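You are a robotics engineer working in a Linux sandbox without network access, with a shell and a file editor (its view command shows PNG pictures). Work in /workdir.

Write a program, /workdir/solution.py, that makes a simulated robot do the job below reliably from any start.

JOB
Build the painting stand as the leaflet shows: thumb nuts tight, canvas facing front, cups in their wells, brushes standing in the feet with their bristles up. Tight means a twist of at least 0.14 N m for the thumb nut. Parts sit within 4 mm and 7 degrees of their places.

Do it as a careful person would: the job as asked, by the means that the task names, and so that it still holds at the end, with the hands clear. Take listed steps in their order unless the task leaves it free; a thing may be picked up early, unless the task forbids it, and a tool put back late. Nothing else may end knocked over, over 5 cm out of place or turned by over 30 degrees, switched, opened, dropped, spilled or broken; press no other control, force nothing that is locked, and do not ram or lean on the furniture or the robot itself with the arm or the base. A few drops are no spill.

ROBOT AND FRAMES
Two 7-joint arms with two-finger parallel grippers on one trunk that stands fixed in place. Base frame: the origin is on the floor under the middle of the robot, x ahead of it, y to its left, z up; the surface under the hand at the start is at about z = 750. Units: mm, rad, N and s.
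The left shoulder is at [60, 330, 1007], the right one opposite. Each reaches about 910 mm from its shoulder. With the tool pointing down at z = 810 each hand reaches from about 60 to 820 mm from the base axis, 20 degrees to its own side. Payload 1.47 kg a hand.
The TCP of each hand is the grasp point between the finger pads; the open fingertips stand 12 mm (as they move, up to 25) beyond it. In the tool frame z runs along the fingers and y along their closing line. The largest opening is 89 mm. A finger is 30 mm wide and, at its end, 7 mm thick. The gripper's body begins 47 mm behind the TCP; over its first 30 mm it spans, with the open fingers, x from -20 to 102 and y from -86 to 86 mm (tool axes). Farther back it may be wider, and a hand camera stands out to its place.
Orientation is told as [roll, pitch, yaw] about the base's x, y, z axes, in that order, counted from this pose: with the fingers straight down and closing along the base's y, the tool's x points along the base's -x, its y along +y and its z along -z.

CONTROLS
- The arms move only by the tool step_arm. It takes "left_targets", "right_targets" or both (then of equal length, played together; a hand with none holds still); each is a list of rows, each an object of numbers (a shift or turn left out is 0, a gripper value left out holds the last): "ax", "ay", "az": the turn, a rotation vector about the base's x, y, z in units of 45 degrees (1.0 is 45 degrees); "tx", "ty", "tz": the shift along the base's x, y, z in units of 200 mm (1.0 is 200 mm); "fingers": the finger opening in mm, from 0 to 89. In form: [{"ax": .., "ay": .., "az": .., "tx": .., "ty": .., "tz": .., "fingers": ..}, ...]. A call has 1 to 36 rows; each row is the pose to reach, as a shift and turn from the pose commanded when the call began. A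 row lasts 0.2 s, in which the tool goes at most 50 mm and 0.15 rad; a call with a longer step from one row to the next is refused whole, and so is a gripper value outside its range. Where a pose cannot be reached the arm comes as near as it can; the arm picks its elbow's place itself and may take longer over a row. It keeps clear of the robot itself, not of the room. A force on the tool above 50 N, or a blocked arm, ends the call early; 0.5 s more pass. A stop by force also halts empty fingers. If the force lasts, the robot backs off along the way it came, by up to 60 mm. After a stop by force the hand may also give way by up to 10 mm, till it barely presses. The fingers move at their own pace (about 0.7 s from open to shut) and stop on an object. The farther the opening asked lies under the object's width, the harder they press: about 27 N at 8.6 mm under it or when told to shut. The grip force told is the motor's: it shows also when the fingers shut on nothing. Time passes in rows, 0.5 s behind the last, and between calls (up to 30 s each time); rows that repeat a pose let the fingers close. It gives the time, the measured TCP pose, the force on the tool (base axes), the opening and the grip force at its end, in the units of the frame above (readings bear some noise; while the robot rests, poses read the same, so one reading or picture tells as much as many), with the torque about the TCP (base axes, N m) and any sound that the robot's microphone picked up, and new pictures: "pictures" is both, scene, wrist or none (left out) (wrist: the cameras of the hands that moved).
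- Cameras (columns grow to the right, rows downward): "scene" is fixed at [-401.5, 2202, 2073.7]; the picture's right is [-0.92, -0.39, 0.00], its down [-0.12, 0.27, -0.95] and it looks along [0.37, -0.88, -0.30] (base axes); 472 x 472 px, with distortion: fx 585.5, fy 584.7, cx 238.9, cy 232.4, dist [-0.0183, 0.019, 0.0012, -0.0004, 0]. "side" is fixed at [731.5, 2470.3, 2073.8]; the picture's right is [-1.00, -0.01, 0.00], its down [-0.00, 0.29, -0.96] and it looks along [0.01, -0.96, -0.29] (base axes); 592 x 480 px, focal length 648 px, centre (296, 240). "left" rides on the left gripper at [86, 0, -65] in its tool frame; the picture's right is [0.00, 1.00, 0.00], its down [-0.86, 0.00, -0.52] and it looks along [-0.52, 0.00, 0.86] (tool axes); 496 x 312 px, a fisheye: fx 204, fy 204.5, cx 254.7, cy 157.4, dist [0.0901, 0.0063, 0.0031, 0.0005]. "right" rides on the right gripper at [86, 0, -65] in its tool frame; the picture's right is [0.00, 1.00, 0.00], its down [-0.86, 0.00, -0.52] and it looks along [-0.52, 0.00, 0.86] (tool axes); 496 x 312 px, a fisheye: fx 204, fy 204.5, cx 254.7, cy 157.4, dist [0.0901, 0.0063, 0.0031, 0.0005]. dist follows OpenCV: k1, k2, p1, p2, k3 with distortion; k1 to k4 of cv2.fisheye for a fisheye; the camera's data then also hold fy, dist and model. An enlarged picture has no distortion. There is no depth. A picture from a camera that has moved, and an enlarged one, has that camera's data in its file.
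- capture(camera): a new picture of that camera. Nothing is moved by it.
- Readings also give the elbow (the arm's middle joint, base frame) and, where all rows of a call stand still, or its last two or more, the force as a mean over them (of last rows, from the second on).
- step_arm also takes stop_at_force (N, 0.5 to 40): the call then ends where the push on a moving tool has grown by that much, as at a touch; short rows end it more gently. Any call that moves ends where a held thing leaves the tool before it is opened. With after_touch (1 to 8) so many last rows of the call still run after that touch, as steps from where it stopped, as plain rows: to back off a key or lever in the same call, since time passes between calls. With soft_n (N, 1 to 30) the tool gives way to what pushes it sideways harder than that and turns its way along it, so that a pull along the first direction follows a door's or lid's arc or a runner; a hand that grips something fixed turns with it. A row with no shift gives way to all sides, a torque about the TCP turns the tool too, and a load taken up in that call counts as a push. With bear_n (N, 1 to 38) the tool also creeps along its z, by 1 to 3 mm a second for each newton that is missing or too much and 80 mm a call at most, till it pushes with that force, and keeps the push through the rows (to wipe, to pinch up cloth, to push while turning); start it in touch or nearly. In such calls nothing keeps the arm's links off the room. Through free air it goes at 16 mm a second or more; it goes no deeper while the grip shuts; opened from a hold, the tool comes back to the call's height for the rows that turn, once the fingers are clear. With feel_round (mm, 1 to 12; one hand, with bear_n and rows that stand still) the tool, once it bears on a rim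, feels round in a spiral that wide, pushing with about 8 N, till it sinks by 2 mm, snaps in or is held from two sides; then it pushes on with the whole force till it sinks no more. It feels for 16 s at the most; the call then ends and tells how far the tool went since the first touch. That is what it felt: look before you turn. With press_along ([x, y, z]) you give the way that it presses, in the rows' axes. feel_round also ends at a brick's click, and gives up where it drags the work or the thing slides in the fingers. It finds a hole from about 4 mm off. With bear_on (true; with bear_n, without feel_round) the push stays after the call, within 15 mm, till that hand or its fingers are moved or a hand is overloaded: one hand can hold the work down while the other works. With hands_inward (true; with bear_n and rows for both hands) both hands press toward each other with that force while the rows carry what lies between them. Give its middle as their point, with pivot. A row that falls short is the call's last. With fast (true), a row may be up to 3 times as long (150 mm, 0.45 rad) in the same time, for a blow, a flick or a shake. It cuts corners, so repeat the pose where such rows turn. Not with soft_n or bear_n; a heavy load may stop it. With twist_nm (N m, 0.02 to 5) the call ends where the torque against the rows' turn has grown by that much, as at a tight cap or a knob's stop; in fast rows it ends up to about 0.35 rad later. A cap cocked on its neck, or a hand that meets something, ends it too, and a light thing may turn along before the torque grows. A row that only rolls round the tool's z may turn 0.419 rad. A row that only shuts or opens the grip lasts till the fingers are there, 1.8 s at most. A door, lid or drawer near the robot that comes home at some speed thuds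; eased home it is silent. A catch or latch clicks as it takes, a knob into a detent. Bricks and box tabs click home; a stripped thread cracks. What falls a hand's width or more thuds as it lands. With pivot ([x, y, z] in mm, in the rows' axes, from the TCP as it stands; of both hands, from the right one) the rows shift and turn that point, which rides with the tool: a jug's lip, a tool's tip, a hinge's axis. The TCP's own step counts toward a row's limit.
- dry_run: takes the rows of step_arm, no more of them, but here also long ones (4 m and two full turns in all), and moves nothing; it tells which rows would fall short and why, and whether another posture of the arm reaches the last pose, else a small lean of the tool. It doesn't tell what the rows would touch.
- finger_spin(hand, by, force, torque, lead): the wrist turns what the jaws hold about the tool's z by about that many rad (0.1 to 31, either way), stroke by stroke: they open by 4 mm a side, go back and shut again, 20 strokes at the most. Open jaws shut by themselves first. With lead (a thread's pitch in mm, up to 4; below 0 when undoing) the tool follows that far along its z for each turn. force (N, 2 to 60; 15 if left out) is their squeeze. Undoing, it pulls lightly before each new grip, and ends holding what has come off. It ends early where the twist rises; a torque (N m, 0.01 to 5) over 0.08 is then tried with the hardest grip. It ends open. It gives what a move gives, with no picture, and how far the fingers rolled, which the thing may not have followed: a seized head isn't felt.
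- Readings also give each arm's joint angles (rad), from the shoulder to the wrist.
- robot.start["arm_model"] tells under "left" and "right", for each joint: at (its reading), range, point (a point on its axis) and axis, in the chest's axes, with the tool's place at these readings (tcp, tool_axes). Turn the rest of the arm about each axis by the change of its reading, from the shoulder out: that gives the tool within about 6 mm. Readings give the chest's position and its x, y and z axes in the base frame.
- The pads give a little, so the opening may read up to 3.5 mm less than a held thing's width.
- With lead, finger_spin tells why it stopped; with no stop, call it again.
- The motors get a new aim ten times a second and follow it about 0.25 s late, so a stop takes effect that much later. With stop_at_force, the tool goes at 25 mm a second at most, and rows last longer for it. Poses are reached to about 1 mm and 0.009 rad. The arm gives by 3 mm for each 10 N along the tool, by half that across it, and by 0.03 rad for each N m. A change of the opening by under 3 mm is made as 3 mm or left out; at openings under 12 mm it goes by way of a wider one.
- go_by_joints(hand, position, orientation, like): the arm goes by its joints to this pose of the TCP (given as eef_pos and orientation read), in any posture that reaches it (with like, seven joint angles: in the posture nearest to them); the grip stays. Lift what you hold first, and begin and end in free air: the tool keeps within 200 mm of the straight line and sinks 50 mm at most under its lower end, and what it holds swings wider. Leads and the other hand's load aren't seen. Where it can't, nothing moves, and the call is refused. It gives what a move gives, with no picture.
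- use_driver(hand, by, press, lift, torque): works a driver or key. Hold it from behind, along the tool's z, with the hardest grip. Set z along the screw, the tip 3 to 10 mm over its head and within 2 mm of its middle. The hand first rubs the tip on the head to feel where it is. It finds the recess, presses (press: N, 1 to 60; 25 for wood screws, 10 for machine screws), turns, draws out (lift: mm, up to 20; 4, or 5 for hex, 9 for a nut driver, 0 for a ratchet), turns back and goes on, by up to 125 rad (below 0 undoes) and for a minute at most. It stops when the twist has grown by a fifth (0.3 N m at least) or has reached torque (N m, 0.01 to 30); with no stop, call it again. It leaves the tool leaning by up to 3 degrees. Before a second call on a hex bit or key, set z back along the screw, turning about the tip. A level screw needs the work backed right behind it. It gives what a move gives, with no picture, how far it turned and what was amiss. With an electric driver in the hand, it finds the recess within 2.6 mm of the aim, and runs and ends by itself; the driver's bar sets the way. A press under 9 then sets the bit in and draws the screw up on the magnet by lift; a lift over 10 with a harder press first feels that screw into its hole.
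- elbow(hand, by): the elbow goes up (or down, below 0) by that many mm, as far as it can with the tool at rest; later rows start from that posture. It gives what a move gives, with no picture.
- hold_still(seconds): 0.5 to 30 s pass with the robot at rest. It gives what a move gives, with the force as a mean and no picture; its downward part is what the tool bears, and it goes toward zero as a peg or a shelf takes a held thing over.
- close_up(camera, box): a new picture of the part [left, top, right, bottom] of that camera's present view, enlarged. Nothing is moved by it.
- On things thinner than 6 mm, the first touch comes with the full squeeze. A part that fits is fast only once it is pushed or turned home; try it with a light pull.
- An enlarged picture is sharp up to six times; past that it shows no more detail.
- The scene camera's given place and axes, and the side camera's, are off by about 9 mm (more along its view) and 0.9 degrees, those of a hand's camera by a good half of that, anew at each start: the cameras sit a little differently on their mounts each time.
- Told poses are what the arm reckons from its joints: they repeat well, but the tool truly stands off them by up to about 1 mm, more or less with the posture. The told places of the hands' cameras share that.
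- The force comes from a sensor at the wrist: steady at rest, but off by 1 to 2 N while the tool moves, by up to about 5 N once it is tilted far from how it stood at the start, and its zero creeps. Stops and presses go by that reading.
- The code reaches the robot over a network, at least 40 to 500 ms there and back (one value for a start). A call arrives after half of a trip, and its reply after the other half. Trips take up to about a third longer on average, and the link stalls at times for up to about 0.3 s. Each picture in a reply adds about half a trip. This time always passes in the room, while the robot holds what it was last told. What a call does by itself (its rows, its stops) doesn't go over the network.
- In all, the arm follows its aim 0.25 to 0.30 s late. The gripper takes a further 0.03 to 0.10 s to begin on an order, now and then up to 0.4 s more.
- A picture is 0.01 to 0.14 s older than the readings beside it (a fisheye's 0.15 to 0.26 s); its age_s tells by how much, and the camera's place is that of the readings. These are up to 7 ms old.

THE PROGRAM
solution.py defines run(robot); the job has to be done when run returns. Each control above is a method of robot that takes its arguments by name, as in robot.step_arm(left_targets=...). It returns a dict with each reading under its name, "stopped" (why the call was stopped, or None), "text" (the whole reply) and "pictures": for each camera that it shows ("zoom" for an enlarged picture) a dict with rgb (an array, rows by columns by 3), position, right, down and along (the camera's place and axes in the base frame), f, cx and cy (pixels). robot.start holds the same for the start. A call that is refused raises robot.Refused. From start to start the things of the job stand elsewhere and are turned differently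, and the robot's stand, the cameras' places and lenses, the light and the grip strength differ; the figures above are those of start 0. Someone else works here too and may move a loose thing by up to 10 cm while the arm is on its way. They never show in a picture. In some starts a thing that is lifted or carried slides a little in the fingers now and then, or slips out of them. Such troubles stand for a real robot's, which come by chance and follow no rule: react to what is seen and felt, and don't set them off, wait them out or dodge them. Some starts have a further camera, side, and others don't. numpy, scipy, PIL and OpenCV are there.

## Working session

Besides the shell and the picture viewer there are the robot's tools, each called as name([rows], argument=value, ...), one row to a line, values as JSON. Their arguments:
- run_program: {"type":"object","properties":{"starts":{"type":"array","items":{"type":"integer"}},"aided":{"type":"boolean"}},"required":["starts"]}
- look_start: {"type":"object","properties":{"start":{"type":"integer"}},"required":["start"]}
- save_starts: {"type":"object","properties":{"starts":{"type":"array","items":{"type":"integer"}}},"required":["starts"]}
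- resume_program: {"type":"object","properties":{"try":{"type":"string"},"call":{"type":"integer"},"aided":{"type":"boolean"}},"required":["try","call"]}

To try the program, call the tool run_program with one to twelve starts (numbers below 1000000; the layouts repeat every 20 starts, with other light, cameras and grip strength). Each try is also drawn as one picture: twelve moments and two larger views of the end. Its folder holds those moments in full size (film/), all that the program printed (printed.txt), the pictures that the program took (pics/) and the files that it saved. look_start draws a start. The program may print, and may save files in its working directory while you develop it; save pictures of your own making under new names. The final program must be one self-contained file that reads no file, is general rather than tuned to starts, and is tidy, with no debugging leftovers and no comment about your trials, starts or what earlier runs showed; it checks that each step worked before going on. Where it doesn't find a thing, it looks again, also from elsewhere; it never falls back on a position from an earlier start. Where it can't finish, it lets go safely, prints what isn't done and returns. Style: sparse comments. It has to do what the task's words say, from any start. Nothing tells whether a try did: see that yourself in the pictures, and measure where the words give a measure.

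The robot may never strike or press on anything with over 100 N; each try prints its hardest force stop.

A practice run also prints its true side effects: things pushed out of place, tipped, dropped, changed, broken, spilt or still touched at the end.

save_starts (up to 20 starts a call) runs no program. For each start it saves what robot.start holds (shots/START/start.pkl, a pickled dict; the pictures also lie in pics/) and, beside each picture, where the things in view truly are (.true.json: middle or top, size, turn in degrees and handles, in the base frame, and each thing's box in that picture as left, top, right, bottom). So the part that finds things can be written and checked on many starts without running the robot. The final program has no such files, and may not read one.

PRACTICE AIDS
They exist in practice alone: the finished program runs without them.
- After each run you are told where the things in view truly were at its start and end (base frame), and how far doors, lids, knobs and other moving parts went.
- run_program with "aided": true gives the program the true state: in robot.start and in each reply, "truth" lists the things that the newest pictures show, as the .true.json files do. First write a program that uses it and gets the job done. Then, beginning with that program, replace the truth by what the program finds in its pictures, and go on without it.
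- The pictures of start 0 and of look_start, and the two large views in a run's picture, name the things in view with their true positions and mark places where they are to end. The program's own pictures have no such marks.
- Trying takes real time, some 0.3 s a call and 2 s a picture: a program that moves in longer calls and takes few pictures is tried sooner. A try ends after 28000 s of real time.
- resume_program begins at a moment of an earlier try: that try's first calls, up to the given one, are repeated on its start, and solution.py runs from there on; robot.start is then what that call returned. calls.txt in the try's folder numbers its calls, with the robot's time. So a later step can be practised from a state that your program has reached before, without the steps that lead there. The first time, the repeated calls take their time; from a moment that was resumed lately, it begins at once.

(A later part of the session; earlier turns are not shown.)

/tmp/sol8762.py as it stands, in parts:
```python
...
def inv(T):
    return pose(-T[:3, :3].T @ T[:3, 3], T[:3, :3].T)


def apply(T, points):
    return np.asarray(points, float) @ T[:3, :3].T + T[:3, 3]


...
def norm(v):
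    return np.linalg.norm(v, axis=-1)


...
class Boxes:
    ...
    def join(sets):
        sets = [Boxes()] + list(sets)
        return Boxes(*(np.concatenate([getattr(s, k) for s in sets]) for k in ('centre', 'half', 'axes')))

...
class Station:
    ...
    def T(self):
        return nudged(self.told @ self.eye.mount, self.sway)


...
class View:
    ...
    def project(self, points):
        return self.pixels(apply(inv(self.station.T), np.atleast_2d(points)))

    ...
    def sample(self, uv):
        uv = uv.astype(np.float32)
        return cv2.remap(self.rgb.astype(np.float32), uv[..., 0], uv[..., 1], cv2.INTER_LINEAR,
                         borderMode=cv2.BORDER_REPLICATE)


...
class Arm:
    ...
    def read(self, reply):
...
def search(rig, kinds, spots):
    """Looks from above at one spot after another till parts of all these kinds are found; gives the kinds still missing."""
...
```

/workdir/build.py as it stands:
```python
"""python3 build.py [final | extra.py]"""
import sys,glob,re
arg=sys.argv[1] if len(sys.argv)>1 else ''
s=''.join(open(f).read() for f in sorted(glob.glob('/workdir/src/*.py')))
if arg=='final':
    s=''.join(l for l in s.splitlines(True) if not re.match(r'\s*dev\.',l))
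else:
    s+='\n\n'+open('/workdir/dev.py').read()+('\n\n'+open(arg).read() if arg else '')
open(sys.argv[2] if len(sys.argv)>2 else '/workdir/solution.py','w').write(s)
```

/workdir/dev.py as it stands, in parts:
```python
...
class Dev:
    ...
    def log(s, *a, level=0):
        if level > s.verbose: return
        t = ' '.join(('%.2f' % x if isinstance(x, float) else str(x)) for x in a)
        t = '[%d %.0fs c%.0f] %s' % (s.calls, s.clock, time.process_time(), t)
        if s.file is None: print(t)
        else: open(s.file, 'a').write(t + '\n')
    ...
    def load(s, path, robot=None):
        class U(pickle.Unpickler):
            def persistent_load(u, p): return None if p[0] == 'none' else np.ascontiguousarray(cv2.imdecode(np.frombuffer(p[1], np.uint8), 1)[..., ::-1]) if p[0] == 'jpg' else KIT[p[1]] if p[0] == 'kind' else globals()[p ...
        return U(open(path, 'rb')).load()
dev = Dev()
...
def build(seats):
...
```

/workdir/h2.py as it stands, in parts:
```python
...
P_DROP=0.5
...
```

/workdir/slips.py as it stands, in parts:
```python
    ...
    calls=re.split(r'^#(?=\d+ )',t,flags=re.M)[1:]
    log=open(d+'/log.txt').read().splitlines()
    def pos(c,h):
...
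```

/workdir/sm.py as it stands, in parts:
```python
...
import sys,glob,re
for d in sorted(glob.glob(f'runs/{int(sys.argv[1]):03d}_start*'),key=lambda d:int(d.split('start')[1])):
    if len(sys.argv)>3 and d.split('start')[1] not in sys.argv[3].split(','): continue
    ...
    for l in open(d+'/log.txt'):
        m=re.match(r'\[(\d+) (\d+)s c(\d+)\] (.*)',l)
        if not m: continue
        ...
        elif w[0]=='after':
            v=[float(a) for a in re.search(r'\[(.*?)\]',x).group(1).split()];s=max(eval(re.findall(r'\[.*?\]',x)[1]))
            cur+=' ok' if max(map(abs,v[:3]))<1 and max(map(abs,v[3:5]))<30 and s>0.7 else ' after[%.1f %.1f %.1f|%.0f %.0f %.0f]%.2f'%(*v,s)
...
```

```bash
cd /workdir && python3 build.py
cat > dr.py <<'E'
"""python3 dr.py RUN [starts]: what followed each drop"""
import sys,glob,re
for d in sorted(glob.glob(f'runs/{int(sys.argv[1]):03d}_start*'),key=lambda d:int(d.split('start')[1])):
    if len(sys.argv)>2 and d.split('start')[1] not in sys.argv[2].split(','): continue
    cur=None;seat=None;out=[];mid=''
    for l in open(d+'/log.txt'):
        m=re.match(r'\[(\d+) (\d+)s c(\d+)\] (.*)',l)
        if not m: continue
        n,t,c,x=m.groups();w=x.split()
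        f=lambda s:re.sub(r'\s+',' ',s).replace('[ ','[').replace(' ]',']').replace('. ',' ').replace('.]',']')
        if w[0]=='=====':
            if x!=seat and cur: out.append(cur);cur=None
            seat=x
        if w[0]=='DROP': cur=f' #{n} {seat[6:]} L{float(w[3]):.0f} '+f(re.search(r'\[.*?\]',x).group())+':'
        elif cur is None: continue
        elif w[0]=='found':
            v=re.findall(r'\[(.*?)\]',x); cur+=' F(%s %s up%s %s)'%(w[1] if w[1] not in seat else '',[round(float(a)) for a in v[0].split()],[round(float(a),1) for a in v[1].split()],x.split(']')[-1].split()[0])
        elif w[0]=='inspect': cur+=' i'+x.split(']')[1].split()[0][1:]
        elif w[0]=='plan': cur+=' '+w[2][0].upper()+('' if w[3]=='direct' else '-'+w[3][:3])
        elif w[0] in('drag','roll'): cur+=' '+w[0]
        elif w[0]=='TROUBLE' and 'purpose' not in x:
            s=' <'+' '.join(w[-4:])+'>'
            if not cur.endswith(s): cur+=s
        elif w[0]=='STOPPED': cur+=' STOP'
    print(d[5:]);print('\n'.join(o.replace(', ',' ') for o in out+([cur] if cur else [])))
E
python3 dr.py 24 | cut -c1-260
```

```text
024_start0
 #235 left post L139 [533 204 908]: L
 #797 left block L0 [485 -400 816]: F( [483 -402 776] up[0.0 -0.0 1.0] 0.98) R
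 #889 left washer L294 [501 26 1030]: L <sit in its place> i.92 L <sit in its place> i.84 L <sit in its place> i.86 R <sit in its place> i.92 R <sit in its place> STOP
 #1425 right brush L92 [575 -30 873]: F( [590 -17 777] up[1.0 0.0 0.2] 0.98) R
024_start1
 #127 left foot L294 [529 -7 848]: R
 #776 left post L0 [603 261 814]: F( [602 259 774] up[1.0 0.0 0.0] 0.86) i.87 L
 #858 right post L111 [657 174 891]: F( [675 239 755] up[1.0 0.0 -0.0] 0.82) i.92 drag i.79 drag i.87 L
 #984 left block L233 [560 -302 975]: F( [337 -329 764] up[0.0 0.0 1.0] 0.92) L
 #1693 clamp L102 [577 -271 912]: F( [579 -276 768] up[0.0 0.0 1.0] 0.96) <has left its place>
 #3327 left washer L93 [425 -186 878]: F( [433 -131 763] up[0.0 -0.0 1.0] 0.77) i.78 L
 #3440 right washer L273 [481 -215 1014]: F( [473 -200 770] up[0.0 -0.0 1.0] 0.87) R <the washer lies askew> i.86 R
 #3800 right cup L267 [518 -133 871]: i0.12 <is to be found> STOP
024_start2
 #303 right post L190 [706 172 961]: F( [745 202 756] up[1.0 -0.0 -0.0] 0.82) L-DET R
 #464 right block L0 [531 -382 816]: F( [531 -383 777] up[0.0 -0.0 1.0] 0.98) R
 #642 clamp L0 [625 -231 807]: F( [625 -230 769] up[0.0 0.0 1.0] 0.99) R
 #739 rail L146 [459 178 917]: F( [474 165 768] up[0.0 0.0 1.0] 0.94) L
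 #832 mast L136 [584 266 912]: F( [594 297 773] up[1.0 0.0 -0.0] 0.94) L <the mast lies askew> i.86 L <not between the fingers> F( [600 301 773] up[1.0 -0.0 0.0] 0.99) L
 #1002 right washer L282 [551 -174 1021]: F( [546 -192 764] up[0.0 -0.0 1.0] 0.87) R
 #1083 left nut L104 [520 380 864]: F( [496 399 766] up[0.0 -0.0 1.0] 0.84) L
 #1170 right nut L121 [534 -228 903]: F( [534 -272 769] up[0.0 0.0 1.0] 0.89) R <the nut lies askew> i.70 L-HAN
 #1283 left cup L125 [611 -347 894]: F( [610 -349 776] up[0.0 0.0 1.0] 0.86) L
 #1387 right cup L218 [591 -156 876]: <is to be found> STOP
024_start3
 #157 right foot L134 [517 -85 850]: F( [518 -98 775] up[0.0 -0.0 1.0] 0.98) L
 #254 left post L325 [513 151 981]: i0.23 i0.10 L
 #878 left block L0 [417 -348 817]: F( [417 -347 777] up[-0.0 -0.0 1.0] 0.96) R
 #1127 left nut L320 [526 -12 994]: F( [519 -80 769] up[0.0 -0.0 -1.0] 0.88) <has left its place>
024_start4
 #168 right foot L173 [474 -180 827]: i.97 R
 #398 right block L222 [455 -340 944]: F( [438 -427 777] up[-0.0 0.0 1.0] 0.98) R
 #483 ledge L117 [421 200 894]: F( [412 208 769] up[-0.0 0.0 1.0] 0.99) R
 #689 rail L316 [453 76 1020]: <is to be found> STOP
 #1604 right washer L148 [476 -145 1011]: i0.15 i.24 L <sit in its place> i.91 R <sit in its place> i.81 R <sit in its place> i.84 R <sit in its place> i.89 L <sit in its place> STOP
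 #2017 left nut L323 [494 -240 1015]: F( [522 -336 769] up[0.0 0.0 1.0] 0.89) R
 #2231 right cup L239 [494 -263 874]: <is to be found> STOP
 #2802 left brush L0 [362 -79 813]: F( [361 -79 772] up[1.0 0.0 0.0] 0.99) L
024_start6
 #100 left foot L319 [429 98 833]: i0.72 i0.49 L <up with its place> i.93 R <far in the fingers> L <up with its place> R <sit in its place> i.88 R <far in the fingers> STOP
 #650 right foot L67 [382 -224 840]: F( [379 -243 775] up[0.0 -0.0 1.0] 0.95) L
 #735 left post L302 [415 115 1016]: i0.17 i0.17 L <sit in its place> i.03 i0.15 <is to be found> STOP
 #1923 right brush L0 [312 18 813]: F( [311 20 773] up[1.0 0.0 0.0] 0.99) L
024_start7
 #212 left post L99 [483 183 865]: F( [479 209 768] up[1.0 0.0 0.0] 0.91) L
 #408 right block L168 [499 -310 919]: F( [353 -496 765] up[0.0 -0.0 1.0] 0.95) R
 #805 right washer L109 [403 -228 883]: F( [387 -242 764] up[0.0 -0.0 1.0] 0.87) L
 #995 left cup L291 [585 -196 958]: F( [646 -169 764] up[0.0 0.0 1.0] 0.81) R
 #1077 right cup L144 [577 -223 850]: F( [594 -215 776] up[0.0 -0.0 1.0] 0.88) R
 #1158 left brush L0 [363 -32 813]: F( [363 -30 772] up[1.0 0.0 0.0] 0.98) L
 #1258 right brush L0 [585 -29 812]: F( [587 -29 772] up[1.0 -0.0 0.0] 0.98) R
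024_start9
 #106 left foot L0 [569 -129 815]: F( [569 -127 775] up[0.0 -0.0 1.0] 0.99) L
 #307 right post L155 [730 387 971]: F( [748 394 771] up[1.0 0.2 0.1] 0.87) L
 #408 left block L256 [656 -127 961]: L
 #1122 clamp L248 [651 -127 1032]: F( [662 -122 769] up[0.0 0.0 1.0] 0.97) <has left its place>
 #1274 rail L296 [555 464 1059]: F( [560 456 768] up[-0.0 -0.0 1.0] 0.94) L
 #1645 right nut L67 [548 -143 862]: F( [566 -171 769] up[0.0 -0.0 -1.0] 0.86) i.70 L <does not get tight> <has left its place>
 #2412 right cup L0 [721 -265 816]: F( [723 -264 776] up[-0.0 0.0 1.0] 0.89) R
 #2616 right brush L90 [515 -113 806]: F( [527 -130 765] up[1.0 -0.0 -0.0] 0.98) R
024_start11
 #104 left foot L0 [418 -181 815]: F( [416 -179 775] up[0.0 -0.0 1.0] 0.99) L <stopped on its way> F( [429 -131 783] up[0.1 -0.3 1.0] 0.93) L
 #215 right foot L163 [425 -30 827]: i.09 i.35 <is to be found> STOP
 #805 right post L0 [503 359 815]: F( [504 360 775] up[1.0 0.0 -0.0] 0.89) L <stopped on its way> F( [596 277 757] up[1.0 -0.0 0.0] 0.83) L
 #980 right block L0 [400 -345 817]: F( [399 -346 777] up[-0.0 -0.0 1.0] 0.97) R
 #1186 canvas L70 [550 -129 908]: <is to be found> STOP
 #2249 rail L66 [298 320 862]: F( [273 340 762] up[0.3 -0.1 1.0] 0.97) R
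 #2422 left washer L73 [343 -129 881]: F( [347 -150 771] up[0.0 -0.0 1.0] 0.92) L <the washer lies askew> i.86 L
 #2511 right washer L0 [348 -151 804]: F( [348 -151 764] up[0.0 -0.0 1.0] 0.90) L
 #3523 left cup L0 [449 -316 815]: F( [453 -317 776] up[-0.0 0.0 1.0] 1.01) L
024_start13
 #121 left foot L163 [507 -111 854]: F( [508 -149 793] up[0.2 0.2 1.0] 0.97) R
 #222 right foot L199 [525 -80 826]: i0.15 F( [467 -70 775] up[-0.0 -0.0 -1.0] 0.99) i.84 R-DET <not where it was> F( [484 21 775] up[0.0 -0.0 -1.0] 0.95) i.95 drag i.15 F( [468 -10 775] up[0.0 0.0 -1.0] 0.95) i.80 R-DET L
 #439 left post L0 [602 310 816]: F( [603 309 775] up[1.0 0.0 0.0] 0.85) i.89 L
 #515 right post L306 [607 90 1054]: F( [647 149 769] up[1.0 0.1 -0.1] 0.88) L
 #597 left block L170 [528 -281 884]: F( [507 -253 778] up[-1.0 -0.0 -0.0] 0.94) R
 #806 canvas L208 [648 -117 1000]: <is to be found> STOP
 #1718 rail L305 [417 164 1056]: F( [407 189 768] up[-0.0 0.0 1.0] 0.99) R
 #1813 mast L135 [510 344 885]: F( [510 353 766] up[1.0 -0.0 0.0] 0.99) L
 #1890 left washer L310 [440 -20 1058]: F( [447 -63 770] up[-0.1 -0.4 0.9] 0.80) L
 #2131 right washer L177 [408 -75 980]: F( [414 -76 764] up[0.0 -0.0 1.0] 0.88) L
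 #2291 right nut L214 [508 -193 980]: F( [495 -220 769] up[0.0 0.0 1.0] 0.90) R
 #2428 right cup L244 [541 -149 876]: F( [740 79 785] up[1.0 -0.0 0.0] 0.55) i.63 <gripped where it lies> i.59 <gripped where it lies> i.58 <gripped where it lies> i.73 <gripped where it lies> i.47 F( [742 84 781] up[0.1 0.1 1.0] 0.82) <gripped where it lies> 
 #2721 left brush L256 [462 120 874]: i.29 i.13 R
024_start16
 #178 right foot L223 [625 -130 827]: i0.70 i0.36 F( [632 -185 775] up[-0.0 0.0 -1.0] 0.87) i.96 R-DET R
 #342 right post L299 [755 41 1047]: F( [791 90 756] up[1.0 0.0 0.0] 0.86) i.92 drag i.89 <gripped where it lies> i.72 <gripped where it lies> i.72 <gripped where it lies> i.71 <gripped where it lies> STOP
 #441 left block L0 [472 -393 809]: F( [443 -388 766] up[-1.0 0.0 -0.0] 0.88) R
 #515 left washer L177 [576 -159 941]: F( [554 -160 764] up[0.0 -0.0 1.0] 0.82) R <sit in its place> i.91 L <sit in its place> i.88 L
 #719 left nut L147 [607 291 908]: <has left its place>
 #1111 right brush L0 [738 -30 812]: F( [738 -30 772] up[1.0 -0.0 0.0] 0.95) R
024_start18
 #387 right block L267 [435 -223 969]: F( [446 -323 777] up[0.0 0.0 1.0] 0.97) R
 #464 ledge L0 [392 315 809]: F( [384 314 769] up[-0.0 -0.0 1.0] 1.00) R
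 #544 canvas L253 [547 -85 1031]: <is to be found> STOP
 #1927 right washer L89 [319 -197 901]: F( [313 -190 764] up[0.0 -0.0 1.0] 0.87) L
 #2076 right nut L281 [570 356 918]: F( [605 326 760] up[-0.2 -0.6 0.8] 0.92) drag i0.53 F( [607 323 757] up[-0.0 -0.3 0.9] 0.91) L
 #2256 right cup L87 [497 -278 829]: F( [508 -311 776] up[-0.0 0.0 1.0] 0.97) R
```

```bash
cd /workdir && cat off.py vv.py src/20_paint.py src/30_fit.py src/10_shape.py; du -sh runs/024_start* | tr '\n' ' '; df -h . | tail -1; ls runs/024_start0/k*survey* | head -8
```

```text
import os,sys,types,json,glob
os.environ['OMP_NUM_THREADS']=os.environ['OPENBLAS_NUM_THREADS']='1'
os.system('python3 /workdir/build.py "" /tmp/sol%d.py'%os.getpid());exec(compile(open('/tmp/sol%d.py'%os.getpid()).read(),'/tmp/sol%d.py'%os.getpid(),'exec'))
dev.file=None
K=(1,1,1,1e3,1e3,1e3)
NAMES={'canvas clamp':'clamp','canvas ledge':'ledge','cross foot':'foot','head rail':'rail','height block':'block','middle mast':'mast','oil dipper cup':'cup','short detail brush':'brush','small landscape canvas':'canvas','thick washer':'washer','upright post':'post'}
def truth(i):
    seen={}
    for f in glob.glob(f'/workdir/shots/{i%20}/pics/*.true.json'):
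        for t in json.load(open(f))['things']: seen[(NAMES.get(t['name'],t['name']),tuple(t['centre']))]=t
    out=[(n,np.array(c,float)) for n,c in seen]
    b=[c for n,c in out if n=='ledge'][0]+(33,-295,-7)
    return out+[('beam',b),('brush',b+(-111,0,10))]
def offline(i): return Rig(types.SimpleNamespace(start=pickle.load(open(f'/workdir/shots/{i}/start.pkl','rb'))))
"""python3 vv.py out scale files... (stacked)"""
import sys
from PIL import Image
ims=[Image.open(f) for f in sys.argv[3:]];s=float(sys.argv[2])
M=Image.new('RGB',(max(i.width for i in ims),sum(i.height for i in ims)));y=0
for i in ims: M.paste(i,(0,y));y+=i.height
M.resize((int(M.width*s),int(M.height*s)),Image.LANCZOS).save('v/'+sys.argv[1]+'.png')


# Colours as log(R/G), log(G/B) under white light, and their spreads.
PAINTS = {'beech': (0.30, 0.43, 0.09, 0.16), 'cherry': (0.57, 0.52, 0.14, 0.2), 'walnut': (0.38, 0.24, 0.14, 0.15),
          'brass': (0.25, 1.0, 0.14, 0.4), 'red': (1.1, 0.0, 0.5, 0.3), 'steel': (0.0, 0.02, 0.15, 0.22),
          'linen': (0.03, 0.03, 0.13, 0.18)}


def chroma(rgb, tint):
    log = np.log(rgb + 4.0)
    return log[..., 0] - log[..., 1] - tint[0], log[..., 1] - log[..., 2] - tint[1]


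def sky_blue(rgb, tint):
    return np.clip((-0.07 - chroma(rgb, tint)[1]) / 0.12, 0, 1)


def likeness(rgb, paint, tint, spread=1.0):
    u, v = chroma(rgb, tint)
    u0, v0, du, dv = np.multiply(PAINTS[paint], (1, 1, spread, spread))
    if paint == 'linen':
        v = np.maximum(v, v0)
    burnt = np.clip((rgb[..., 0] - 235) / 15, 0, 1)
    u, v = np.maximum(u, burnt * u0), np.where(burnt > 0, np.maximum(v, np.minimum(v0, 0.5 * burnt * v0 + 2 * v)), v)
    return 1 / (1 + (((u - u0) / du) ** 2 + ((v - v0) / dv) ** 2) ** 2 / 4)


# ---------------------------------------------------------------- pictures and fitting

class Eye:
    """A hand camera: how it sits on its mount and how it tints."""

    def __init__(self):
        self.mount = np.eye(4)
        self.tint = np.zeros(2)


class Station:
    """One resting pose of a camera; sway is how far it stands off the told place."""

    def __init__(self, eye, told, blind):
        self.eye, self.told, self.blind = eye, told, blind
        self.sway, self.firm = np.zeros(6), False

    @property
    def T(self):
        return nudged(self.told @ self.eye.mount, self.sway)


def camera_pose(picture):
    u, _, v = np.linalg.svd(np.c_[picture['right'], picture['down'], picture['along']])
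    return pose(picture['position'], u @ v)


class View:
    def __init__(self, picture, station):
        self.station = station
        self.rgb = picture['rgb']
        self.f = np.array([picture['f'], picture.get('fy', picture['f'])])
        self.centre = np.array([picture['cx'], picture['cy']]) - 0.5
        self.bend = picture['dist'] if picture.get('model') == 'fisheye' else None

    def pixels(self, local):
        if self.bend is None:
            return self.centre + self.f * local[:, :2] / np.maximum(local[:, 2:], 1e-3)
        r = norm(local[:, :2]) + 1e-9
        t = np.arctan2(r, local[:, 2])
        t = t * np.polyval(np.r_[self.bend[::-1], 1], t * t)
        return self.centre + self.f * local[:, :2] * (t / r)[:, None]

    def project(self, points):
        return self.pixels(apply(inv(self.station.T), np.atleast_2d(points)))

    def inside(self, uv, margin=3):
        h, w = self.rgb.shape[:2]
        ok = (uv[:, 0] > margin) & (uv[:, 0] < w - 1 - margin) & (uv[:, 1] > margin) & (uv[:, 1] < h - 1 - margin)
        return ok if self.bend is None else ok & (norm(uv - self.centre) < 238)

    def sample(self, uv):
        uv = uv.astype(np.float32)
        return cv2.remap(self.rgb.astype(np.float32), uv[..., 0], uv[..., 1], cv2.INTER_LINEAR,
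                         borderMode=cv2.BORDER_REPLICATE)


class Body:
    """A shape at a pose, tied to places in the room or on other bodies: sigma holds mm along and rad about
    the given axes. The colour of a shaded one counts less."""

    def __init__(self, shape, T, sigma, axes=None, shaded=False):
        self.shape, self.T, self.ties, self.shaded = shape, T.copy(), [(None, T.copy())], shaded
        frame = np.kron(np.eye(2), np.eye(3) if axes is None else axes)
        self.info = frame @ np.diag(1 / np.square(np.array(sigma, float))) @ frame.T
        self.score = self.worth = self.count = self.lead = 0.0
        self.flat, self.traces = False, []

    def credit(self, share):
        self.score += share
        self.worth += share * self.count


class Trace:
    """The edges of one body in one view, and the steps in the picture that lie near them."""

    def __init__(self, body, view, blind, reach):
        self.body, self.view = body, view
        eye = view.station.T[:3, 3]
        P, tangent, out, weight, kind = body.shape.seen_from(apply(inv(body.T), eye), view.f[0])
        world, R = apply(body.T, P), body.T[:3, :3]
        uv = view.project(world)
        along = (view.project(world + 0.1 * tangent @ R.T) - uv) * 10
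        scale = view.f[0] / norm(world - eye)
        keep = view.inside(uv, 4) & (norm(along) > 0.2 * scale)
        keep[keep] = ~blind.hides(world[keep] + 0.3 * out[keep] @ R.T, eye)
        self.P, self.weight, self.kind = P[keep], weight[keep], kind[keep]
        if not keep.any():
            return
        self.uv, along, self.scale = uv[keep], unit(along[keep]), scale[keep]
        self.normal = along[:, ::-1] * (1, -1)
        outward = view.project(world[keep] + 0.1 * out[keep] @ R.T) - self.uv
        self.normal[(outward * self.normal).sum(1) < 0] *= -1
        self.find_steps(along, int(np.clip(reach * np.median(self.scale), 3, 45)) + 4)

    def find_steps(self, along, reach):
        s = np.arange(-reach, reach + 1.0)
        line = self.uv[:, None] + s[None, :, None] * self.normal[:, None]
        wide = np.clip(0.3 * np.median(self.scale), 0.7, 2.0)
        strip = self.view.sample(np.concatenate([line + k * wide * along[:, None] for k in (-1, 0, 1)]))
        strip = cv2.GaussianBlur(strip.reshape(3, *line.shape[:2], 3).mean(0), (5, 1), 0.8)
        step = np.zeros_like(strip)
        step[:, 1:-1] = strip[:, 2:] - strip[:, :-2]
        grey = step.mean(2, keepdims=True)
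        power = np.sqrt(grey[..., 0] ** 2 + 2 * ((step - grey) ** 2).sum(2)) / (strip.mean(2) + 50)
        paint, tint = self.body.shape.paint, self.view.station.eye.tint
        inner = np.roll(likeness(strip, paint, tint, 1 + self.body.shaded), 3, 1)
        outer = np.roll(likeness(strip, paint, tint), -3, 1)
        kind = self.kind[:, None]
        suits = np.where(kind == 0, (0.1 + 0.9 * inner) * (1 - 0.6 * outer),
                         np.where(kind == 1, 0.1 + 0.5 * np.minimum(inner, outer),
                                  np.where(kind == 2, 0.1 + 0.9 * inner, 0.7)))
        a, b, c = np.roll(power, 1, 1), power, np.roll(power, -1, 1)
        merit = np.where((b > a) & (b >= c), b * b / (b * b + 0.06 ** 2) * suits, 0)
        merit[:, :3] = merit[:, -3:] = 0
        best = np.argsort(-merit, 1)[:, :4]
        self.merit = np.take_along_axis(merit, best, 1)
        self.offset = np.take_along_axis(s + 0.5 * (a - c) / np.minimum(a - 2 * b + c, -1e-9), best, 1)
        self.offset[self.merit == 0] = 1e3

    def misses(self):
        """How far each step lies from the edge as it now projects, and that edge's gradient."""
        C = self.view.station.T
        world = apply(self.body.T, self.P)
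        local = apply(inv(C), world)
        at = (self.view.pixels(local) * self.normal).sum(1)
        slope = np.stack([(self.view.pixels(local + 0.01 * e) * self.normal).sum(1) - at for e in (X, Y, Z)], 1)
        miss = self.offset - (at - (self.uv * self.normal).sum(1))[:, None]
        return miss, 100 * slope @ C[:3, :3].T, world


def springs(item, sway):
    """What keeps a body, a station or a camera in place: (body or None, stiffness, stretch, lever on that body)."""
    if isinstance(item, Station):
        yield None, np.diag((1e4 if item.firm else 1) / np.square(np.repeat(sway, 3))), item.sway, None
    elif isinstance(item, Eye):
        yield None, np.diag(1 / np.square(np.repeat((6, 0.012), 3))), twist_between(np.eye(4), item.mount), None
    else:
        for host, place in item.ties:
            frame = host.T if host else np.eye(4)
            yield host, item.info, twist_between(frame @ place, item.T), frame[:3, :3] @ place[:3, 3]


def fit(bodies, views, blind=Boxes(), reach=4.0, sway=None, mounts=False):
    """Moves the bodies (and, if asked, the cameras) till their edges lie on those in the views."""
    stations = list({id(v.station): v.station for v in views}.values())
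    free = list(bodies) + (stations if sway else []) + (list({s.eye: 0 for s in stations}) if mounts else [])
    slot = {id(item): slice(6 * i, 6 * i + 6) for i, item in enumerate(free)}
    stages = [reach]
    while stages[-1] > 0.6:
        stages.append(stages[-1] / 2.5)
    for stage in stages + [0.0]:
        traces = []
        for body in bodies:
            others = Boxes.join([blind] + [b.shape.opaque.at(b.T) for b in bodies if b is not body])
            traces += [Trace(body, v, others + v.station.blind, stage) for v in views]
        traces = [t for t in traces if len(t.P)]
        for share in (0.6, 0.4, 0.25):
            H, g = np.zeros((6 * len(free),) * 2), np.zeros(6 * len(free))
            for item in free:
                for host, info, off, lever in springs(item, sway):
                    J = np.zeros((6, len(g)))
                    J[:, slot[id(item)]] = np.eye(6)
                    if host:
                        J[:, slot[id(host)]] = np.kron([[0, 1], [0, 0]], np.cross(np.eye(3), lever)) - np.eye(6)
                    H += J.T @ info @ J
                    g -= J.T @ info @ off
            for t in traces:
                miss, slope, world = t.misses()
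                sigma = np.maximum(share * stage * t.scale, 0.9)[:, None]
                odds = t.merit * np.exp(-0.5 * np.minimum((miss / sigma) ** 2, 60))
                total = odds.sum(1) + 1e-12
                wanted = (odds * miss).sum(1) / total
                weight = t.weight * total / (total + 0.12) / (1 + (sigma[:, 0] / 1.5) ** 2)
                C = t.view.station.T
                # The last column stands for blur and rounding, which make a thing look a little fat or thin.
                J = np.c_[np.zeros((len(world), len(g))), t.kind != 1]
                J[:, slot[id(t.body)]] = np.c_[slope, cross(world - t.body.T[:3, 3], slope)]
                moved = -np.c_[slope, cross(world - C[:3, 3], slope)]
                if sway:
                    J[:, slot[id(t.view.station)]] = moved
                if mounts:
                    J[:, slot[id(t.view.station.eye)]] = moved @ np.kron(np.eye(2), t.view.station.told[:3, :3])
                N, pull = J.T @ (J * weight[:, None]), J.T @ (weight * wanted)
                fat = N[:-1, -1] / (N[-1, -1] + 1)
                H += N[:-1, :-1] - np.outer(fat, N[-1, :-1])
                g += pull[:-1] - fat * pull[-1]
            change = np.linalg.solve(H, g)
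            for item in free:
                k = slot[id(item)]
                if isinstance(item, Body):
                    item.T = nudged(item.T, change[k])
                elif isinstance(item, Station):
                    item.sway = item.sway + change[k]
                else:
                    item.mount = nudged(item.mount, change[k])
    for body in bodies:
        rate(body, [t for t in traces if t.body is body])
    return traces


def rate(body, traces):
    """score: the share of its edges that the pictures bear out; worth: by how much those outweigh the rest."""
    body.score = body.worth = body.count = 0.0
    if traces:
        met = np.concatenate([np.minimum(2.5 * (t.merit * (np.abs(t.misses()[0]) < np.maximum(1.3, 0.25 * t.scale)[:, None]))
                                         .max(1), 1) for t in traces])
        kind, weight = np.concatenate([t.kind for t in traces]), np.concatenate([t.weight for t in traces])
        weight = weight * np.where(kind == 1, 0.25, 1)
        body.count = weight.sum()
        body.score = (met * weight).sum() / (body.count + 3)
        body.worth = ((met - 0.55) * weight).sum()


# ---------------------------------------------------------------- shapes

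BEVEL = 0.5


class Shape:
    """What a part fills (boxes) and shows (edges), in its own frame."""

    def __init__(self, paint, step=2.5):
        self.paint, self.step = paint, step
        self.solid = Boxes()
        self.opaque = Boxes()
        self.rows = []
        self.tubes = []

    def fill(self, *spans):
        self.solid += Boxes.spans(*spans)
        self.opaque += Boxes.spans(*spans).grown(-0.15)
        return self

    def edge(self, a, b, n1, n2, depth, hole=False, count=None):
        a, b = np.array(a, float), np.array(b, float)
        length = norm(b - a)
        count = count or int(np.clip(round(length / self.step), 5, 48))
        margin = min(1.0, 0.2 * length) / length
        weight = 1.5 if hole else np.sqrt(length / count / self.step)
        for t in np.linspace(margin, 1 - margin, count):
            self.rows.append(np.r_[a + t * (b - a), (b - a) / length, n1, n2, depth, hole, weight])

    def prism(self, outline, axis, low, high, sides=True):
        """Edges of a counter-clockwise outline drawn out along an axis."""
        u, v, w = np.roll(np.eye(3), -axis - 1, 0)
        points = [a * u + b * v for a, b in outline]
        for before, a, b in zip(points[-1:] + points, points, points[1:] + points[:1]):
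            normal, previous = unit(cross(b - a, w)), unit(cross(a - before, w))
            for level, cap in ((low, -w), (high, w)):
                self.edge(a + level * w, b + level * w, cap, normal, high - low)
            if sides and cross(previous, normal) @ w > 0:
                self.edge(a + low * w, a + high * w, previous, normal, min(norm(b - a), norm(a - before)))
        return self

    def slab(self, x, y, z):
        self.prism([(x[0], y[0]), (x[1], y[0]), (x[1], y[1]), (x[0], y[1])], 2, *z)
        return self.fill((x, y, z))

    def slot(self, x, y, size, *levels):
        """Rims of a rectangular hole; a level is (z, the side that the face looks to)."""
        a, b = size[0] / 2, size[1] / 2
        for z, side in levels:
            for s in (-1, 1):
                self.edge((x + s * a, y - b, z), (x + s * a, y + b, z), side * Z, -s * X, 99, True)
                self.edge((x - a, y + s * b, z), (x + a, y + s * b, z), side * Z, -s * Y, 99, True)
        return self

    def ring(self, x, y, radius, *levels, hole=True, depth=99, count=20):
        for z, side in levels:
            for t in np.arange(count) * 2 * np.pi / count:
                out = np.array([np.cos(t), np.sin(t), 0])
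                self.rows.append(np.r_[np.array([x, y, z]) + radius * out, cross(Z, out), side * Z,
                                       -out if hole else out, depth, hole, 1.5 if hole else 1.0])
        return self

    def band(self, z, radius):
        """The line round a rod at which its paint ends."""
        for t in np.arange(0, 360, 15) * DEG:
            out = np.array([np.cos(t), np.sin(t), 0])
            self.rows.append(np.r_[radius * out + z * Z, cross(Z, out), out, 5 * Z, 99, True, 1.0])
        return self

    def tube(self, low, high, radius, top=None, painted=True):
        self.tubes.append((low, high, radius, radius if top is None else top, painted))
        return self

    def done(self):
        self.table = np.array(self.rows).reshape(-1, 15)
        corners = self.solid.corners()
        self.low, self.high = corners.min(0), corners.max(0)
        points = np.random.default_rng(0).uniform(self.low, self.high, (400, 3))
        self.core = points[self.opaque.distance(points).min(1) == 0][:80]
        return self

    def scaled(self, scale):
        shape = copy.copy(self)
        shape.table = np.c_[self.table[:, :3] * scale, self.table[:, 3:]]
        shape.opaque = Boxes(self.opaque.centre * scale, self.opaque.half * scale)
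        return shape

    def seen_from(self, eye, focal):
        """Edge points facing the eye: places, tangents, outward sides, weights, and
        kinds (0 outline, 1 crease, 2 rim of a hole, 3 outline of another colour)."""
        t = self.table
        way = eye - t[:, :3]
        far = norm(way)
        f1, f2 = (way * t[:, 6:9]).sum(1) / far, (way * t[:, 9:12]).sum(1) / far
        hole = t[:, 13] > 0
        crease = (np.minimum(f1, f2) > 0) & ~hole
        narrow = np.minimum(f1, f2) * t[:, 12] * focal / far < 5
        keep = np.where(hole, f1 > 0.15, (np.maximum(f1, f2) > 0) & ~(crease & narrow))
        kind = np.where(hole, 2, crease * 1)
        out = t[:, 6:9] + t[:, 9:12]
        graze = unit(cross(way, t[:, 3:6]))
        graze = np.where(crease[:, None], unit(out), graze * np.sign((graze * out).sum(1))[:, None])
        P = t[:, :3] + BEVEL * (graze - out) * ~hole[:, None]
        parts = [(P[keep], t[keep, 3:6], out[keep], t[keep, 14], kind[keep])]
        reach = np.hypot(eye[0], eye[1])
        for low, high, r0, r1, painted in self.tubes:
            if reach > 1.5 * r0:
                s = np.linspace(0.08, 0.92, int(np.clip((high - low) / self.step * 1.5, 4, 30)))
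                for side in (-1, 1):
                    t = np.arctan2(eye[1], eye[0]) + side * np.arccos(r0 / reach)
                    out = np.array([np.cos(t), np.sin(t), 0])
                    a, b = r0 * out + low * Z, r1 * out + high * Z
                    ones = np.ones((len(s), 1))
                    parts.append((a + s[:, None] * (b - a), ones * unit(b - a), ones * out, ones[:, 0],
                                  np.full(len(s), 0 if painted else 3)))
        P, tangent, out, weight, kind = (np.concatenate(c) for c in zip(*parts))
        keep = ~self.opaque.hides(P + 0.4 * out, eye)
        return P[keep], tangent[keep], out[keep], weight[keep], kind[keep]
351M	runs/024_start0 990M	runs/024_start1 967M	runs/024_start11 723M	runs/024_start13 217M	runs/024_start16 603M	runs/024_start18 403M	runs/024_start2 456M	runs/024_start3 604M	runs/024_start4 599M	runs/024_start6 245M	runs/024_start7 641M	runs/024_start9 /dev/vda        252G   19G   63G  23% /
runs/024_start0/k0101_survey.pkl
runs/024_start0/k0252_survey.pkl
runs/024_start0/k0289_survey.pkl
runs/024_start0/k0300_survey.pkl
runs/024_start0/k0320_survey.pkl
runs/024_start0/k0398_survey.pkl
runs/024_start0/k0409_survey.pkl
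runs/024_start0/k0429_survey.pkl
```

```bash
cd /workdir && cat > lost.py <<'E'
exec(open('/workdir/off.py').read())
import re
def cases(run):
    out=[]
    for d in sorted(glob.glob(f'/workdir/runs/{run:03d}_start*'),key=lambda d:int(d.split('start')[1])):
        L=open(d+'/log.txt').read().splitlines()
        for k,l in enumerate(L):
            m=re.match(r'\[(\d+) .*?\] search (\w+) \[(.*)\]',l)
            if m:
                n=int(m[1]); nxt=min([int(x[1:].split()[0]) for x in L[k+1:] if re.match(r'\[\d+ .*?\] (=====|search)',x)]+[99999])
                fs=[f for f in sorted(glob.glob(d+'/k*_survey.pkl')) if n<int(f.split('/k')[-1][:4])<=nxt]
                fo=[x for x in L[k+1:] if ' found '+m[2] in x and int(x[1:].split()[0])<=nxt][:1]
                if fs: out.append((d.split('/')[-1][:3]+'_'+d.split('start')[1]+'_'+str(n),m[2],np.array(m[3].split(),float),fs,fo))
    return out
def crop(views,spot,half=110,size=330):
    v=min(views,key=lambda v:np.abs(v.project(spot)[0]-248).max()+1e4*(apply(inv(v.station.T),spot)[2]<0))
    C=v.station.T; x,y=np.meshgrid(*[np.linspace(half,-half,size)]*2,indexing='ij')
    P=np.c_[x.ravel(),y.ravel(),0*x.ravel()]+spot; im=np.zeros((size*size,3),np.uint8);best=np.full(len(P),246.)
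    for w in views:
        uv=w.project(P);d=np.abs(uv-248).max(1);ok=d<best
        im[ok]=w.sample(uv.reshape(size,size,2)).reshape(-1,3)[ok];best[ok]=d[ok]
    return im.reshape(size,size,3)
if __name__=='__main__':
    ims=[]
    for name,kind,near,fs,fo in cases(24):
        if fo and name not in sys.argv: continue
        print(name,kind,near,len(fs))
E
python3 lost.py
```

```text
024_0_236 post [533.24 203.54 761.43] 4
024_0_890 washer [500.56  25.97 761.43] 4
024_1_128 foot [529.14  -6.84 760.97] 4
024_1_1057 block [ 414.27 -393.99  760.97] 4
024_1_3808 cup [ 518.31 -132.76  760.97] 4
024_2_1388 cup [ 591.05 -156.29  761.58] 4
024_3_269 post [512.8  150.86 761.92] 4
024_4_690 rail [452.96  75.65 761.81] 4
024_4_1619 washer [ 475.53 -145.17  761.81] 4
024_4_2232 cup [ 494.47 -262.75  761.81] 4
024_6_115 foot [428.68  98.15 762.02] 4
024_6_748 post [414.59 114.87 762.02] 4
024_6_945 post [426.2   84.84 762.02] 7
024_9_409 block [ 655.94 -126.92  761.85] 4
024_9_1816 washer [770.6  109.24 761.85] 7
024_9_2017 nut [623.73  55.22 761.85] 7
024_11_230 foot [424.56 -30.1  761.84] 4
024_11_1187 canvas [ 550.13 -129.07  761.84] 4
024_11_1713 clamp [ 474.52 -180.34  761.84] 4
024_11_2584 nut [444.37 -25.5  761.84] 4
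024_11_3060 nut [575.     4.72 761.84] 7
024_13_807 canvas [ 648.29 -117.19  761.7 ] 4
024_13_1261 clamp [ 573.84 -230.57  761.7 ] 7
024_13_2429 cup [ 540.83 -148.94  761.7 ] 4
024_13_2739 brush [461.69 119.98 761.7 ] 4
024_16_720 nut [606.56 290.66 761.9 ] 4
024_18_545 canvas [546.96 -84.74 761.74] 4
024_18_1182 clamp [393.99  14.04 761.74] 7
```

```bash
cd /workdir && cat > t_p.py <<'E'
exec(open('/workdir/lost.py').read().split("if __name__")[0])
where={'024_0_236':(544,213),'024_1_128':(548,-35),'024_1_3808':(562,-175),'024_2_1388':(618,-188),'024_3_269':(530,120),'024_4_690':(449,111),'024_4_2232':(520,-313),'024_6_115':(428,98),'024_11_230':(426,-30),'024_11_1187':(489,-176),'024_13_807':(617,-164),'024_13_2429':(478,-148),'024_13_2739':(461,100),'024_18_545':(644,-157),'024_6_748':(414,90)}
ims=[]
for name,kind,near,fs,fo in cases(24):
    if name in where:
        rig,sights=dev.load(fs[1]); s=np.r_[where[name],785]
        sight=min(filter(None,sights),key=lambda v:norm(v[0].station.T[:2,3]+(30,0)-s[:2]))
        im=crop(sight,s,130,330); cv2.putText(im,name[4:]+' '+kind,(4,16),0,.5,(0,0,255),1); ims.append(im)
ims+=[0*ims[0]]*(-len(ims)%5)
Image.fromarray(np.vstack([np.hstack(ims[i:i+5]) for i in range(0,len(ims),5)])).save('v/a.png')
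E
python3 t_p.py
```

```text
(no output)
```

View /workdir/v/a.png

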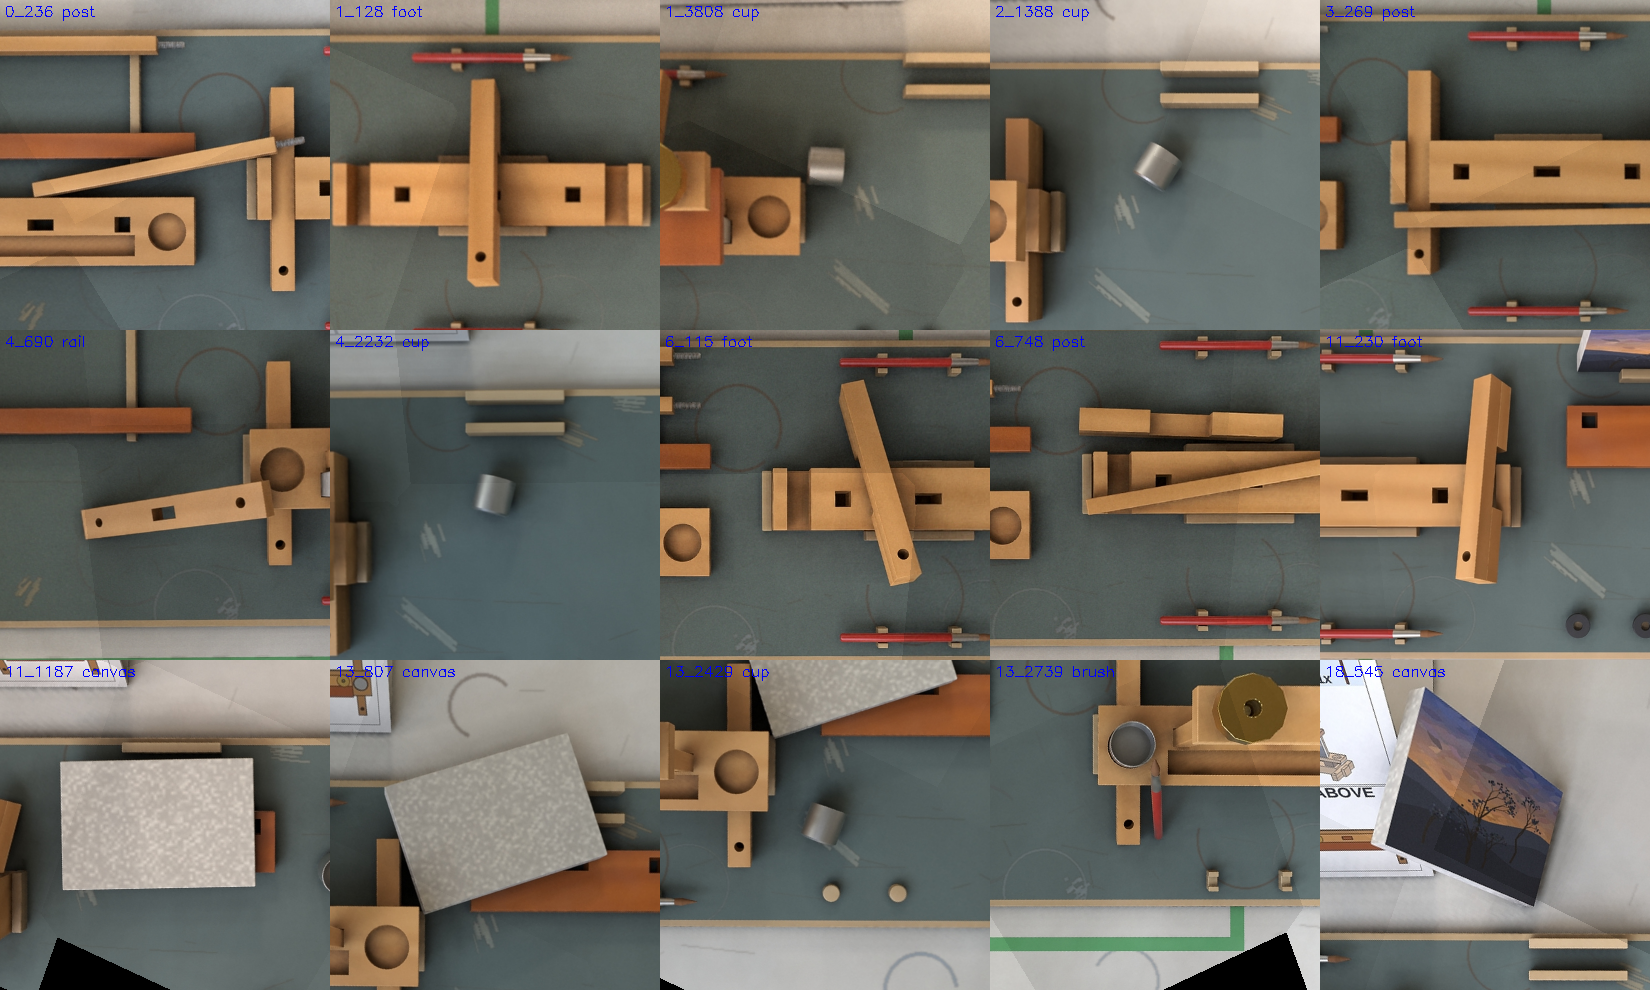

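```bash
cd /workdir && sed -n 150,160p src/00_head.py; cat src/40_kin.py; grep -n "def raised\|def placed\|def gaps_at\|def between\|def through" src/*.py
```

```text
        np.minimum.at(out, i, gap)
        return out

    def gap(self, other, limit=40.0):
        return self.gaps(other, limit).min(initial=limit)


# ---------------------------------------------------------------- arms

TOOL_DOWN = np.diag([-1.0, 1.0, -1.0])
CAMERA = pose((86.4, 0, -64.5), turn(-31.1 * DEG * Y) @ np.c_[Y, -X, Z])
OPEN = 89.0


def tip_of(width):
    """How far the fingertips stand beyond the TCP; they swing on links of 55 mm."""
    return 12 + np.sqrt(55 ** 2 - (width / 2 - 9) ** 2) - 42


def finger_boxes(width, sweep=0.0):
    """The fingers at that opening, with all that they sweep as they open farther by so much."""
    tip, pad, w = tip_of(np.clip(18, width, width + sweep)), width / 2, (width + sweep) / 2
    spans = [((-15.5, 15.5), (pad, w + 7.5), (tip - 10, tip)), ((-15.5, 15.5), (pad, w + 14), (tip - 39, tip - 9)),
             ((-15.5, 15.5), (min(w + 1, 30), w + 22), (tip - 68, tip - 39)), ((-9, 9), (w + 10, w + 43), (tip - 100, tip - 54))]
    return Boxes.spans(*[(x, (side * y[0], side * y[1]), z) for x, y, z in spans for side in (-1, 1)])


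PALM = (Boxes.spans(((-27, 27), (-52, 52), (-90, -46)), ((-37, 37), (-50, 56), (-175, -90)),
                    ((-57, -30), (-17, 17), (-118, -81)))
        + Boxes([(0, 0, -15)], [(13, 13, 13)]).at(CAMERA) + Boxes([(58, 0, -106)], [(34, 6, 6)], [turn(-32 * DEG * Y)]))


def hand_boxes(width, sweep=0.0):
    return finger_boxes(width, sweep) + PALM


def blind_boxes(width):
    """What the hand hides from its own camera."""
    return finger_boxes(width).grown(0.5) + PALM[[0]]


def placed(boxes, poses):
    """The boxes at each of many poses."""
    R = poses[:, :3, :3]
    return Boxes(boxes.centre @ R.transpose(0, 2, 1) + poses[:, None, :3, 3], np.tile(boxes.half, (len(poses), 1)),
                 (R[:, None] @ boxes.axes).reshape(-1, 3, 3))


def gaps_at(boxes, poses, obstacles, limit=30.0):
    """Per pose and box, the distance to the obstacles."""
    return np.concatenate([placed(boxes, poses[i:i + 100]).gaps(obstacles, limit) for i in range(0, len(poses), 100)]
                          + [np.zeros(0)]).reshape(len(poses), len(boxes))


class Chain:
    """Kinematics of one arm, for many postures at once."""

    RADII = np.array([65, 65, 65, 65, 72, 66, 58, 56, 56, 58, 62, 68, 56, 44, 42, 42.0])
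    EASY = np.array([0.7, -0.3, -0.3, 2.0, 0.0, 1.3, 0.0])

    def __init__(self, model, chest):
        self.at = np.array(model['at'])
        self.low, self.high = np.array(model['range']).T
        self.low[5], self.high[5], self.high[3] = max(self.low[5], -1.3), min(self.high[5], 2.6), min(self.high[3], 2.95)
        self.point = apply(chest, model['point'])
        self.axis = unit(model['axis']) @ chest[:3, :3].T
        self.home = chest @ pose(model['tcp'], np.array(model['tool_axes']).T)
        self.skew = cross(np.eye(3)[None], self.axis[:, None])

    def forward(self, q):
        d = (np.atleast_2d(q) - self.at)[..., None, None]
        turns = np.eye(3) + np.sin(d) * self.skew + (1 - np.cos(d)) * (self.skew @ self.skew)
        R, t = np.tile(np.eye(3), (len(d), 1, 1)), np.zeros((len(d), 3))
        points, axes = np.empty((2, len(d), 7, 3))
        for j in range(7):
            points[:, j], axes[:, j] = R @ self.point[j] + t, R @ self.axis[j]
            R = R @ turns[:, j]
            t = points[:, j] - R @ self.point[j]
        T = np.tile(np.eye(4), (len(d), 1, 1))
        T[:, :3, :3], T[:, :3, 3] = R @ self.home[:3, :3], R @ self.home[:3, 3] + t
        return T, points, axes

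    def spheres(self, q):
        """Tool poses, and the centres of spheres that cover the links."""
        T, p, a = self.forward(q)
        shoulder, upper, elbow, wrist = p[:, 0], p[:, 2], p[:, 3], p[:, 4]
        fore = wrist + a[:, 4] * ((elbow - wrist) * a[:, 4]).sum(1, keepdims=True)
        back = [T[:, :3, 3] - d * T[:, :3, 2] for d in (255, 220, 190)]
        return T, np.stack([shoulder + s * (upper - shoulder) for s in (0, 0.3, 0.6, 0.9)] + [elbow]
                           + [fore + s * (wrist - fore) for s in np.linspace(0, 1, 7)] + [(wrist + back[0]) / 2] + back, 1)

    def jacobian(self, q):
        T, p, a = self.forward(q)
        return T, np.concatenate([cross(a, T[:, None, :3, 3] - p) / 300, a], 2).transpose(0, 2, 1)

    def solve(self, goals, q, steps=30, ease=0.0):
        """Postures for the goals, from q on by least motion; ease also relaxes them."""
        q = np.array(q, float)
        for step in range(steps + 1):
            T, J = self.jacobian(q)
            error = np.c_[(goals[:, :3, 3] - T[:, :3, 3]) / 300,
                          Rotation.from_matrix(goals[:, :3, :3] @ T[:, :3, :3].transpose(0, 2, 1)).as_rotvec()]
            if step == steps or (not ease and norm(error).max() < 1e-3):
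                break
            drift = np.zeros_like(q)
            if ease and step < steps - 4:
                drift = np.clip(-ease * (self.strain(q + 1e-4, False) - self.strain(q, False)) / 1e-4, -0.2, 0.2)
            rest = error - (J @ drift[..., None])[..., 0]
            change = drift + (J.transpose(0, 2, 1) @ np.linalg.solve(
                J @ J.transpose(0, 2, 1) + 2e-3 * np.eye(6), rest[..., None]))[..., 0]
            q = np.clip(q + change / np.maximum(np.abs(change).max(1, keepdims=True) / 0.5, 1), self.low, self.high)
        return q, norm(error) < 4e-3

    def strain(self, q, total=True):
        room = np.minimum(q - self.low, self.high - q)
        each = 3 * np.exp(-room / 0.18) + (q - self.EASY) ** 2 * (0.06, 0.1, 0.1, 0.03, 0.04, 0.05, 0)
        return each.sum(-1) if total else each

    def postures(self, goals, near):
        """Several postures for each goal, with their costs."""
        seeds = [near] + [np.r_[arm, wrist, roll] for arm in ((0.7, -0.3, -0.3, 2.0), (0.0, 0.6, -0.9, 1.6))
                          for wrist in ((0, 1.3), (1.3, 1.0), (-1.3, 1.0), (0, -0.5)) for roll in (-1.7, 1.7)]
        q, ok = self.solve(np.repeat(goals, len(seeds), 0), np.tile(seeds, (len(goals), 1)), 32, 0.6)
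        agility = np.linalg.svd(self.jacobian(q)[1], compute_uv=False)[:, -1]
        cost = np.where(ok, self.strain(q) + np.maximum(0.3 / (agility + 0.01) - 1.2, 0), np.inf)
        return q.reshape(len(goals), -1, 7), cost.reshape(len(goals), -1)

    def follow(self, poses, q):
        """The postures that rows through these poses would lead to from each q, and whether they do."""
        path, good = [], np.ones(len(q), bool)
        for T in poses:
            q, ok = self.solve(np.broadcast_to(T, (len(q), 4, 4)), q, 8)
            good &= ok & (np.minimum(q - self.low, self.high - q).min(1) > 0.1)
            path.append(q)
        return np.stack(path, 1), good


def between(A, B, step=30.0, swing=0.13):
    """Poses from A (left out) to B."""
    twist = twist_between(A, B)
    count = int(max(np.ceil(norm(twist[:3]) / step), np.ceil(norm(twist[3:]) / swing), 1))
    return [nudged(A, twist * (k + 1) / count) for k in range(count)]


def through(poses, step=30.0):
    return [T for A, B in zip(poses, poses[1:]) for T in between(A, B, step)]


def raised(T, by):
    return pose(by * Z) @ T
src/40_kin.py:37:def placed(boxes, poses):
src/40_kin.py:44:def gaps_at(boxes, poses, obstacles, limit=30.0):
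src/40_kin.py:133:def between(A, B, step=30.0, swing=0.13):
src/40_kin.py:140:def through(poses, step=30.0):
src/40_kin.py:144:def raised(T, by):
```

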